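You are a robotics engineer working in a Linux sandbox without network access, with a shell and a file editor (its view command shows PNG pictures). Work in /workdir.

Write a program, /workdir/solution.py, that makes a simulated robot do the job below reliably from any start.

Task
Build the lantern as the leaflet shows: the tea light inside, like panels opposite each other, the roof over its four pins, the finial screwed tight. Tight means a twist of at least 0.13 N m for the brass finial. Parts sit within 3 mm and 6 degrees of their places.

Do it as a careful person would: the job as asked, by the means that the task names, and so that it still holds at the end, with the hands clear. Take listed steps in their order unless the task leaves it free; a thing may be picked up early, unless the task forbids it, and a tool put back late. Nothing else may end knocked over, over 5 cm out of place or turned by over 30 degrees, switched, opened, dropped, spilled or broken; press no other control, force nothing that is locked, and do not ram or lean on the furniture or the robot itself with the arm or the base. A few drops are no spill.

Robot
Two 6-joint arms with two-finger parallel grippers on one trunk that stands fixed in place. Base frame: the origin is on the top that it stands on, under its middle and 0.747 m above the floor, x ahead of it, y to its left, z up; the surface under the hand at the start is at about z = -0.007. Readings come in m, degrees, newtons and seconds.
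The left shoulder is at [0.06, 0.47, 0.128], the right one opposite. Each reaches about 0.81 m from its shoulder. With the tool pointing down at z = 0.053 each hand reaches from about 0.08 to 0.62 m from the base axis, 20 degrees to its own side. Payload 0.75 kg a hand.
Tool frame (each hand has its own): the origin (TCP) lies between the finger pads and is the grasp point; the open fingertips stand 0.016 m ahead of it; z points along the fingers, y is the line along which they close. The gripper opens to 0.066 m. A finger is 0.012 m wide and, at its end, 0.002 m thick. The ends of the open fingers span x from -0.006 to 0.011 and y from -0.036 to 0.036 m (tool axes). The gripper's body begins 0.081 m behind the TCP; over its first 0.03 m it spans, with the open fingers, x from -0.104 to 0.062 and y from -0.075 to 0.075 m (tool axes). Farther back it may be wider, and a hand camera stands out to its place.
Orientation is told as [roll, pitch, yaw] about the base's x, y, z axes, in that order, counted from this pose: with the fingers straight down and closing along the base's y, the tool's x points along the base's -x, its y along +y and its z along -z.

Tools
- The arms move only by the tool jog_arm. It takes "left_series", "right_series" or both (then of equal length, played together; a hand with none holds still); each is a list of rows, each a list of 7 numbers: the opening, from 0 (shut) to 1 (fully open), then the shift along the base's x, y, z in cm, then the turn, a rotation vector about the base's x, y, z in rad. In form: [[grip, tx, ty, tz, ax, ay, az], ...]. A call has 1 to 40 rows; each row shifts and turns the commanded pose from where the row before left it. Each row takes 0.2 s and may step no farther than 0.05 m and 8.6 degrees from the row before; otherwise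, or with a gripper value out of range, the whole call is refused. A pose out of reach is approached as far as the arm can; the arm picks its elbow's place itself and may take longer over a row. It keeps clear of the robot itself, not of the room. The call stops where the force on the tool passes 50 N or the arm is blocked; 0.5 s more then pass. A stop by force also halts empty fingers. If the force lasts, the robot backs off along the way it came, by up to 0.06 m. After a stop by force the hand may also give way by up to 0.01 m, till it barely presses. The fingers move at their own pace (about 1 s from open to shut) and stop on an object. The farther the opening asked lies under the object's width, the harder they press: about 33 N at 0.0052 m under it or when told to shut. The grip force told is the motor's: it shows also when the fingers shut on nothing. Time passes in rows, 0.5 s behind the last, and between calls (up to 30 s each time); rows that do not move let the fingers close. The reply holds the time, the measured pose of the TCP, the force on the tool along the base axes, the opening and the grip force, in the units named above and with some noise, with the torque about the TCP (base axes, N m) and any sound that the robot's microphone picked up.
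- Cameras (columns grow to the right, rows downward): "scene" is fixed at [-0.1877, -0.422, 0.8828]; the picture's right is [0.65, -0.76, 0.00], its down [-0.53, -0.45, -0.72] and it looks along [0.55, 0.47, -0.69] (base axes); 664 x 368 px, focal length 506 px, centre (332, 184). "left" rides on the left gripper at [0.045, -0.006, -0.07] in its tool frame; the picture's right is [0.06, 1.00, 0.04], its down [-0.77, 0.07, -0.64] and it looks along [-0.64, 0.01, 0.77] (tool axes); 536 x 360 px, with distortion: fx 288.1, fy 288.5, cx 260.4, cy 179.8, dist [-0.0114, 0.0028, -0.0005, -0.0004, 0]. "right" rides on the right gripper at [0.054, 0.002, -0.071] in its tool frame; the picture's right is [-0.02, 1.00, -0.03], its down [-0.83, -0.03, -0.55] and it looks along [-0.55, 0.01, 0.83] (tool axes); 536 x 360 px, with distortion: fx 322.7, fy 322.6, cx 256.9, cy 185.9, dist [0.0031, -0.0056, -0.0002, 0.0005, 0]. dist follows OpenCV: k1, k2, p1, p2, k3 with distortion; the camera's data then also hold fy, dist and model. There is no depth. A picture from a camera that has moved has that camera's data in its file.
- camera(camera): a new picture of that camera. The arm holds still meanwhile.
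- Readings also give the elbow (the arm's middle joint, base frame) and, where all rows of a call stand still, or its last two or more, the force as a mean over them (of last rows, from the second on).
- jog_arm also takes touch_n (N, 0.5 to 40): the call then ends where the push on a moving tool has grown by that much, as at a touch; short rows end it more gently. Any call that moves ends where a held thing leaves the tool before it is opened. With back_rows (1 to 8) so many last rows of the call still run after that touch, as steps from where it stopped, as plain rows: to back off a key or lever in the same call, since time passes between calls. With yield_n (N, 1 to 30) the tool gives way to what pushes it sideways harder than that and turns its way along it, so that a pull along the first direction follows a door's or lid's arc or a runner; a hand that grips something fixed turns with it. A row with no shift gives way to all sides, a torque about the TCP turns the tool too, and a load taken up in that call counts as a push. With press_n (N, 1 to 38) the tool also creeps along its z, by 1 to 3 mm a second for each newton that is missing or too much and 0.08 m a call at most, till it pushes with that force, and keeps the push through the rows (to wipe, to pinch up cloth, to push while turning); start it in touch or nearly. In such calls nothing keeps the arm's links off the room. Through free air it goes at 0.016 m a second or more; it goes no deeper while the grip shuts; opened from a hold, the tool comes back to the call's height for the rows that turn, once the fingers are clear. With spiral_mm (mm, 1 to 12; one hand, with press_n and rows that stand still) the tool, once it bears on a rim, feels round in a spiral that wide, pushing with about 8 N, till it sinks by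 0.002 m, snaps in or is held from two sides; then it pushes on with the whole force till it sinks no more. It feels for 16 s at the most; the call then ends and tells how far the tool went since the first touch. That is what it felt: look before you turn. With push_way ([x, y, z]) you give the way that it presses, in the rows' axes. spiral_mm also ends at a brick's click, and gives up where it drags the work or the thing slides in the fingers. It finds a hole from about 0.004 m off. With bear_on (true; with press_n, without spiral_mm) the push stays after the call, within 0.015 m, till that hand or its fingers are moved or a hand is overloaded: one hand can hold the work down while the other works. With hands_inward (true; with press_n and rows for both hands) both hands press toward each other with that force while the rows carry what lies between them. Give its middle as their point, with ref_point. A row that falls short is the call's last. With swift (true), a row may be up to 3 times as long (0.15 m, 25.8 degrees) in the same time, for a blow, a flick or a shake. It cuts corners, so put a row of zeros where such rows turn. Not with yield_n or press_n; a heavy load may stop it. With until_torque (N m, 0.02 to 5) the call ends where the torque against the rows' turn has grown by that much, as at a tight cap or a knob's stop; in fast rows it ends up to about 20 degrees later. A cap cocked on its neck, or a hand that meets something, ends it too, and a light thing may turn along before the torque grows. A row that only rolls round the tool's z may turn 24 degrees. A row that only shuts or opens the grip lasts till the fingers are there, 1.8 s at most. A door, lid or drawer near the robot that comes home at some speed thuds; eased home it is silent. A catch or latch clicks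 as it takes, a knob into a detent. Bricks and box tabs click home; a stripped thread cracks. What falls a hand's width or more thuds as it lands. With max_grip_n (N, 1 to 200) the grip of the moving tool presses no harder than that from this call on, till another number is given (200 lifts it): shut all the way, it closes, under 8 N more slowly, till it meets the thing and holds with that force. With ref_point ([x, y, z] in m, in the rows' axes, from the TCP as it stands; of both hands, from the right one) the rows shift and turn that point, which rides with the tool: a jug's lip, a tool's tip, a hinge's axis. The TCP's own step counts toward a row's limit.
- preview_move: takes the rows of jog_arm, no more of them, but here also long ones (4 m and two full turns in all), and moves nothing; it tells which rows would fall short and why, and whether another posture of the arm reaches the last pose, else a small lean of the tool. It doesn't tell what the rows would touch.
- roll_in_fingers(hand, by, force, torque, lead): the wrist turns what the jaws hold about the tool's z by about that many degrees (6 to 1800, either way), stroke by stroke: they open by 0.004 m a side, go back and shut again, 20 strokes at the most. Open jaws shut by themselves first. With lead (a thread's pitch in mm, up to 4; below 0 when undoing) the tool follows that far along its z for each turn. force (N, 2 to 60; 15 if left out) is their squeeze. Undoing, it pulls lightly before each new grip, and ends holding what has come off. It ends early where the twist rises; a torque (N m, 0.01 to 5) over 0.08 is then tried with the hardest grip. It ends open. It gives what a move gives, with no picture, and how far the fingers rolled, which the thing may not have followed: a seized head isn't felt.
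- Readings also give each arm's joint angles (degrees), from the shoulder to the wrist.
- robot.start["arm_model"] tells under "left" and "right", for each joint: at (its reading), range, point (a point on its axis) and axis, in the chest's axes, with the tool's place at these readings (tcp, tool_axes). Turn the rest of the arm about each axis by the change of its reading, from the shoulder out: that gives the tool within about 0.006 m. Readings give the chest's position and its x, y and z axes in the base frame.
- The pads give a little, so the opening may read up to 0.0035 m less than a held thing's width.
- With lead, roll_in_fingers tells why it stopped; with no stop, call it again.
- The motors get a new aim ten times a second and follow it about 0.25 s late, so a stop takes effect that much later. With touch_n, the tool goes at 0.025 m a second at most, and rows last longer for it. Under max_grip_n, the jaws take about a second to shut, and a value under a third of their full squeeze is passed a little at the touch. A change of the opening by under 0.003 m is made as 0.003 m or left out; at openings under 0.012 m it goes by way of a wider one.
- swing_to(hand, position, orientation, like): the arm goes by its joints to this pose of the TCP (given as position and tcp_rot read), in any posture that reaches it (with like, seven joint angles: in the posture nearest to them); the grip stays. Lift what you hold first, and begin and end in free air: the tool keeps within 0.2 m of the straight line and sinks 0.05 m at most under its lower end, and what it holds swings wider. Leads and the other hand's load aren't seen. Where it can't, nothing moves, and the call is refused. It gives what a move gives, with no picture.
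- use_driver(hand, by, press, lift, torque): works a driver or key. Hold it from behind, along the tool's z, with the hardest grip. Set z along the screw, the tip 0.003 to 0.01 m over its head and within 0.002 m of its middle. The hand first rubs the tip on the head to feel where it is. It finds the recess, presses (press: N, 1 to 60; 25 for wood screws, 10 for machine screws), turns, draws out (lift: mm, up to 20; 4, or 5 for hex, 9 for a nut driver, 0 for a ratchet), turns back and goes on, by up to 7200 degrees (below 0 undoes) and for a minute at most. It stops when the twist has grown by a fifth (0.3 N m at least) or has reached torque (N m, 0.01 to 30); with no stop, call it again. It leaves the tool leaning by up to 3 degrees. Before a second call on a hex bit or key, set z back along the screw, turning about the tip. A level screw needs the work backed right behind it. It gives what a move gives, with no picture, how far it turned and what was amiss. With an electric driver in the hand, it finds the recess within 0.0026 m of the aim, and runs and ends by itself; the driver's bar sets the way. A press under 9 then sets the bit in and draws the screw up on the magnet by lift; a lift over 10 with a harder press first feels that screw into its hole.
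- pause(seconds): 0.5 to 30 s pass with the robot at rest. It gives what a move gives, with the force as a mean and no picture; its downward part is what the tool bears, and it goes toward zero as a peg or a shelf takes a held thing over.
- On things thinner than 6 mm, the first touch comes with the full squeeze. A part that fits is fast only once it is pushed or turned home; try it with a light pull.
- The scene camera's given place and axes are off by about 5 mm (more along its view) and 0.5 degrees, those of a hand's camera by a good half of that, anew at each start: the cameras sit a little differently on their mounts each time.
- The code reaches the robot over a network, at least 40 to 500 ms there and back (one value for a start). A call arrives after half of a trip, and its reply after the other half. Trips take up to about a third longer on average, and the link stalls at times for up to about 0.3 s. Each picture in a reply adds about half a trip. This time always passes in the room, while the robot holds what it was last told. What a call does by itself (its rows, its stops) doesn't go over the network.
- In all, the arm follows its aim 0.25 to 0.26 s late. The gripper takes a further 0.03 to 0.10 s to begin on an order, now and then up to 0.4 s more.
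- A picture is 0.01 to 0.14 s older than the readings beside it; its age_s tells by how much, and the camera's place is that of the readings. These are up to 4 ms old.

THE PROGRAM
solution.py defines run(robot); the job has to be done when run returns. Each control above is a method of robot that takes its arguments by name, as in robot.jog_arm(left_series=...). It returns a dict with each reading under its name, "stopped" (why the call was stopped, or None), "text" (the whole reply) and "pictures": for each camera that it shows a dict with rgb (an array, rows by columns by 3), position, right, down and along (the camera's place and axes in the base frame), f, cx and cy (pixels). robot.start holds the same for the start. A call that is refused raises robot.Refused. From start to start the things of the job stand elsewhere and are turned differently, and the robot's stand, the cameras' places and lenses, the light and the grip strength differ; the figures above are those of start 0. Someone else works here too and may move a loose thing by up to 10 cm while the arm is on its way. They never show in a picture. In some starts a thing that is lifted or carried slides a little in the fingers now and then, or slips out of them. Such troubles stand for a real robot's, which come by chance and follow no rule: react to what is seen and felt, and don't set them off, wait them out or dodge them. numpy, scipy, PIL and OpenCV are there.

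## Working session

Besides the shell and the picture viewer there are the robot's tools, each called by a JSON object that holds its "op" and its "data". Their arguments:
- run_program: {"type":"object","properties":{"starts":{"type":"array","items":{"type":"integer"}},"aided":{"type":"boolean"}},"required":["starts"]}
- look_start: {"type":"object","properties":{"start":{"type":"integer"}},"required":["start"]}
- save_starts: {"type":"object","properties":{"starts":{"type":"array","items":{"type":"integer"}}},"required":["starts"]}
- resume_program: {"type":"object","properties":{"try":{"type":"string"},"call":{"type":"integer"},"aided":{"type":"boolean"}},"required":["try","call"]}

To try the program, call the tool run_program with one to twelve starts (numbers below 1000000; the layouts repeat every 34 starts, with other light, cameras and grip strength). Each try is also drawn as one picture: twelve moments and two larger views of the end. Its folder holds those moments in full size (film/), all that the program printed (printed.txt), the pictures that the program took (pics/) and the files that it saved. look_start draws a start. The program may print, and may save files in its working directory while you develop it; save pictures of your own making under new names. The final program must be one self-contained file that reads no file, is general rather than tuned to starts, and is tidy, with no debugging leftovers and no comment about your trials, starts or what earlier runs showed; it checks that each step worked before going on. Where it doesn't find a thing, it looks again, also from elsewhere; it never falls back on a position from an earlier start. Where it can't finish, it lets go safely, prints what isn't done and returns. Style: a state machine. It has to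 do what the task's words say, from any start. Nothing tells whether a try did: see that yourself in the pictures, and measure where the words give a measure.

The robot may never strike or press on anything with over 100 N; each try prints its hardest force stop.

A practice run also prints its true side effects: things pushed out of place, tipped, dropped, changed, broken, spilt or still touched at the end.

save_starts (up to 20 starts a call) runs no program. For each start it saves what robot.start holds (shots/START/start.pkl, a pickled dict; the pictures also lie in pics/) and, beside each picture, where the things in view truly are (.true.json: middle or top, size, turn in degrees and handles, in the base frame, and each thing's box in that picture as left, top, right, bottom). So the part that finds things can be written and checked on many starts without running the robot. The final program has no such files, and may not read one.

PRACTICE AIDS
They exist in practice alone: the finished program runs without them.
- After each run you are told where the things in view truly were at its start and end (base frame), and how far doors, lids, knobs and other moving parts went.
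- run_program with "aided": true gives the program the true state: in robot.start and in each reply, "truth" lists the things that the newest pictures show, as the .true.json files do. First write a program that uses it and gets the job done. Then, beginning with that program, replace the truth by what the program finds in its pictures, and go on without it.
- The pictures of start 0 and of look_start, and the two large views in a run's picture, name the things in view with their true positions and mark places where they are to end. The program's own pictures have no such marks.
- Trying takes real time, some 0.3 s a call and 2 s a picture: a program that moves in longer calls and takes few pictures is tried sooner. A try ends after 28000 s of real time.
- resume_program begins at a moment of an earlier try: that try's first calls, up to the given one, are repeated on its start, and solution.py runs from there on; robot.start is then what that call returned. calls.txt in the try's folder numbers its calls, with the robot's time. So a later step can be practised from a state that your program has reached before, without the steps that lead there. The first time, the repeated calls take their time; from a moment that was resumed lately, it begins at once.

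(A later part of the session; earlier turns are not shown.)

View /workdir/view/inside2.png

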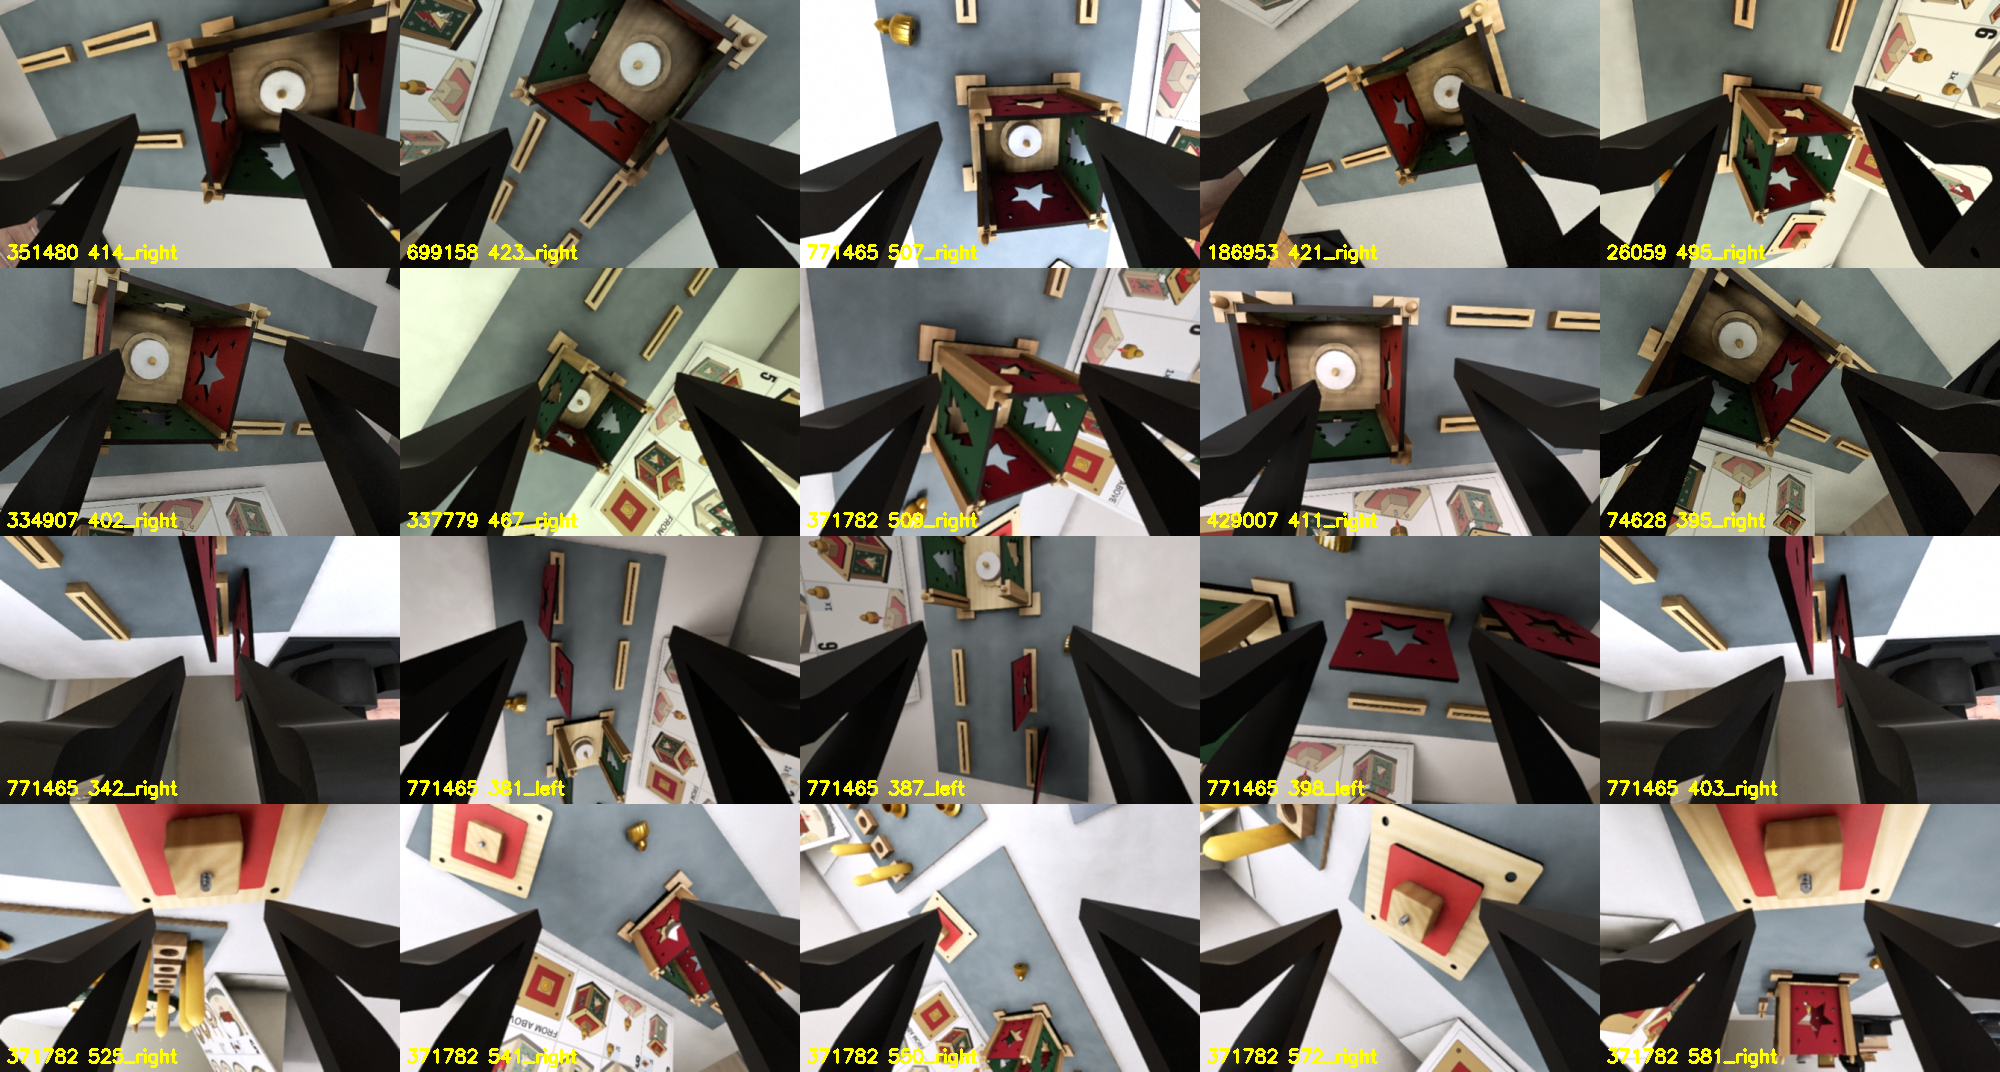

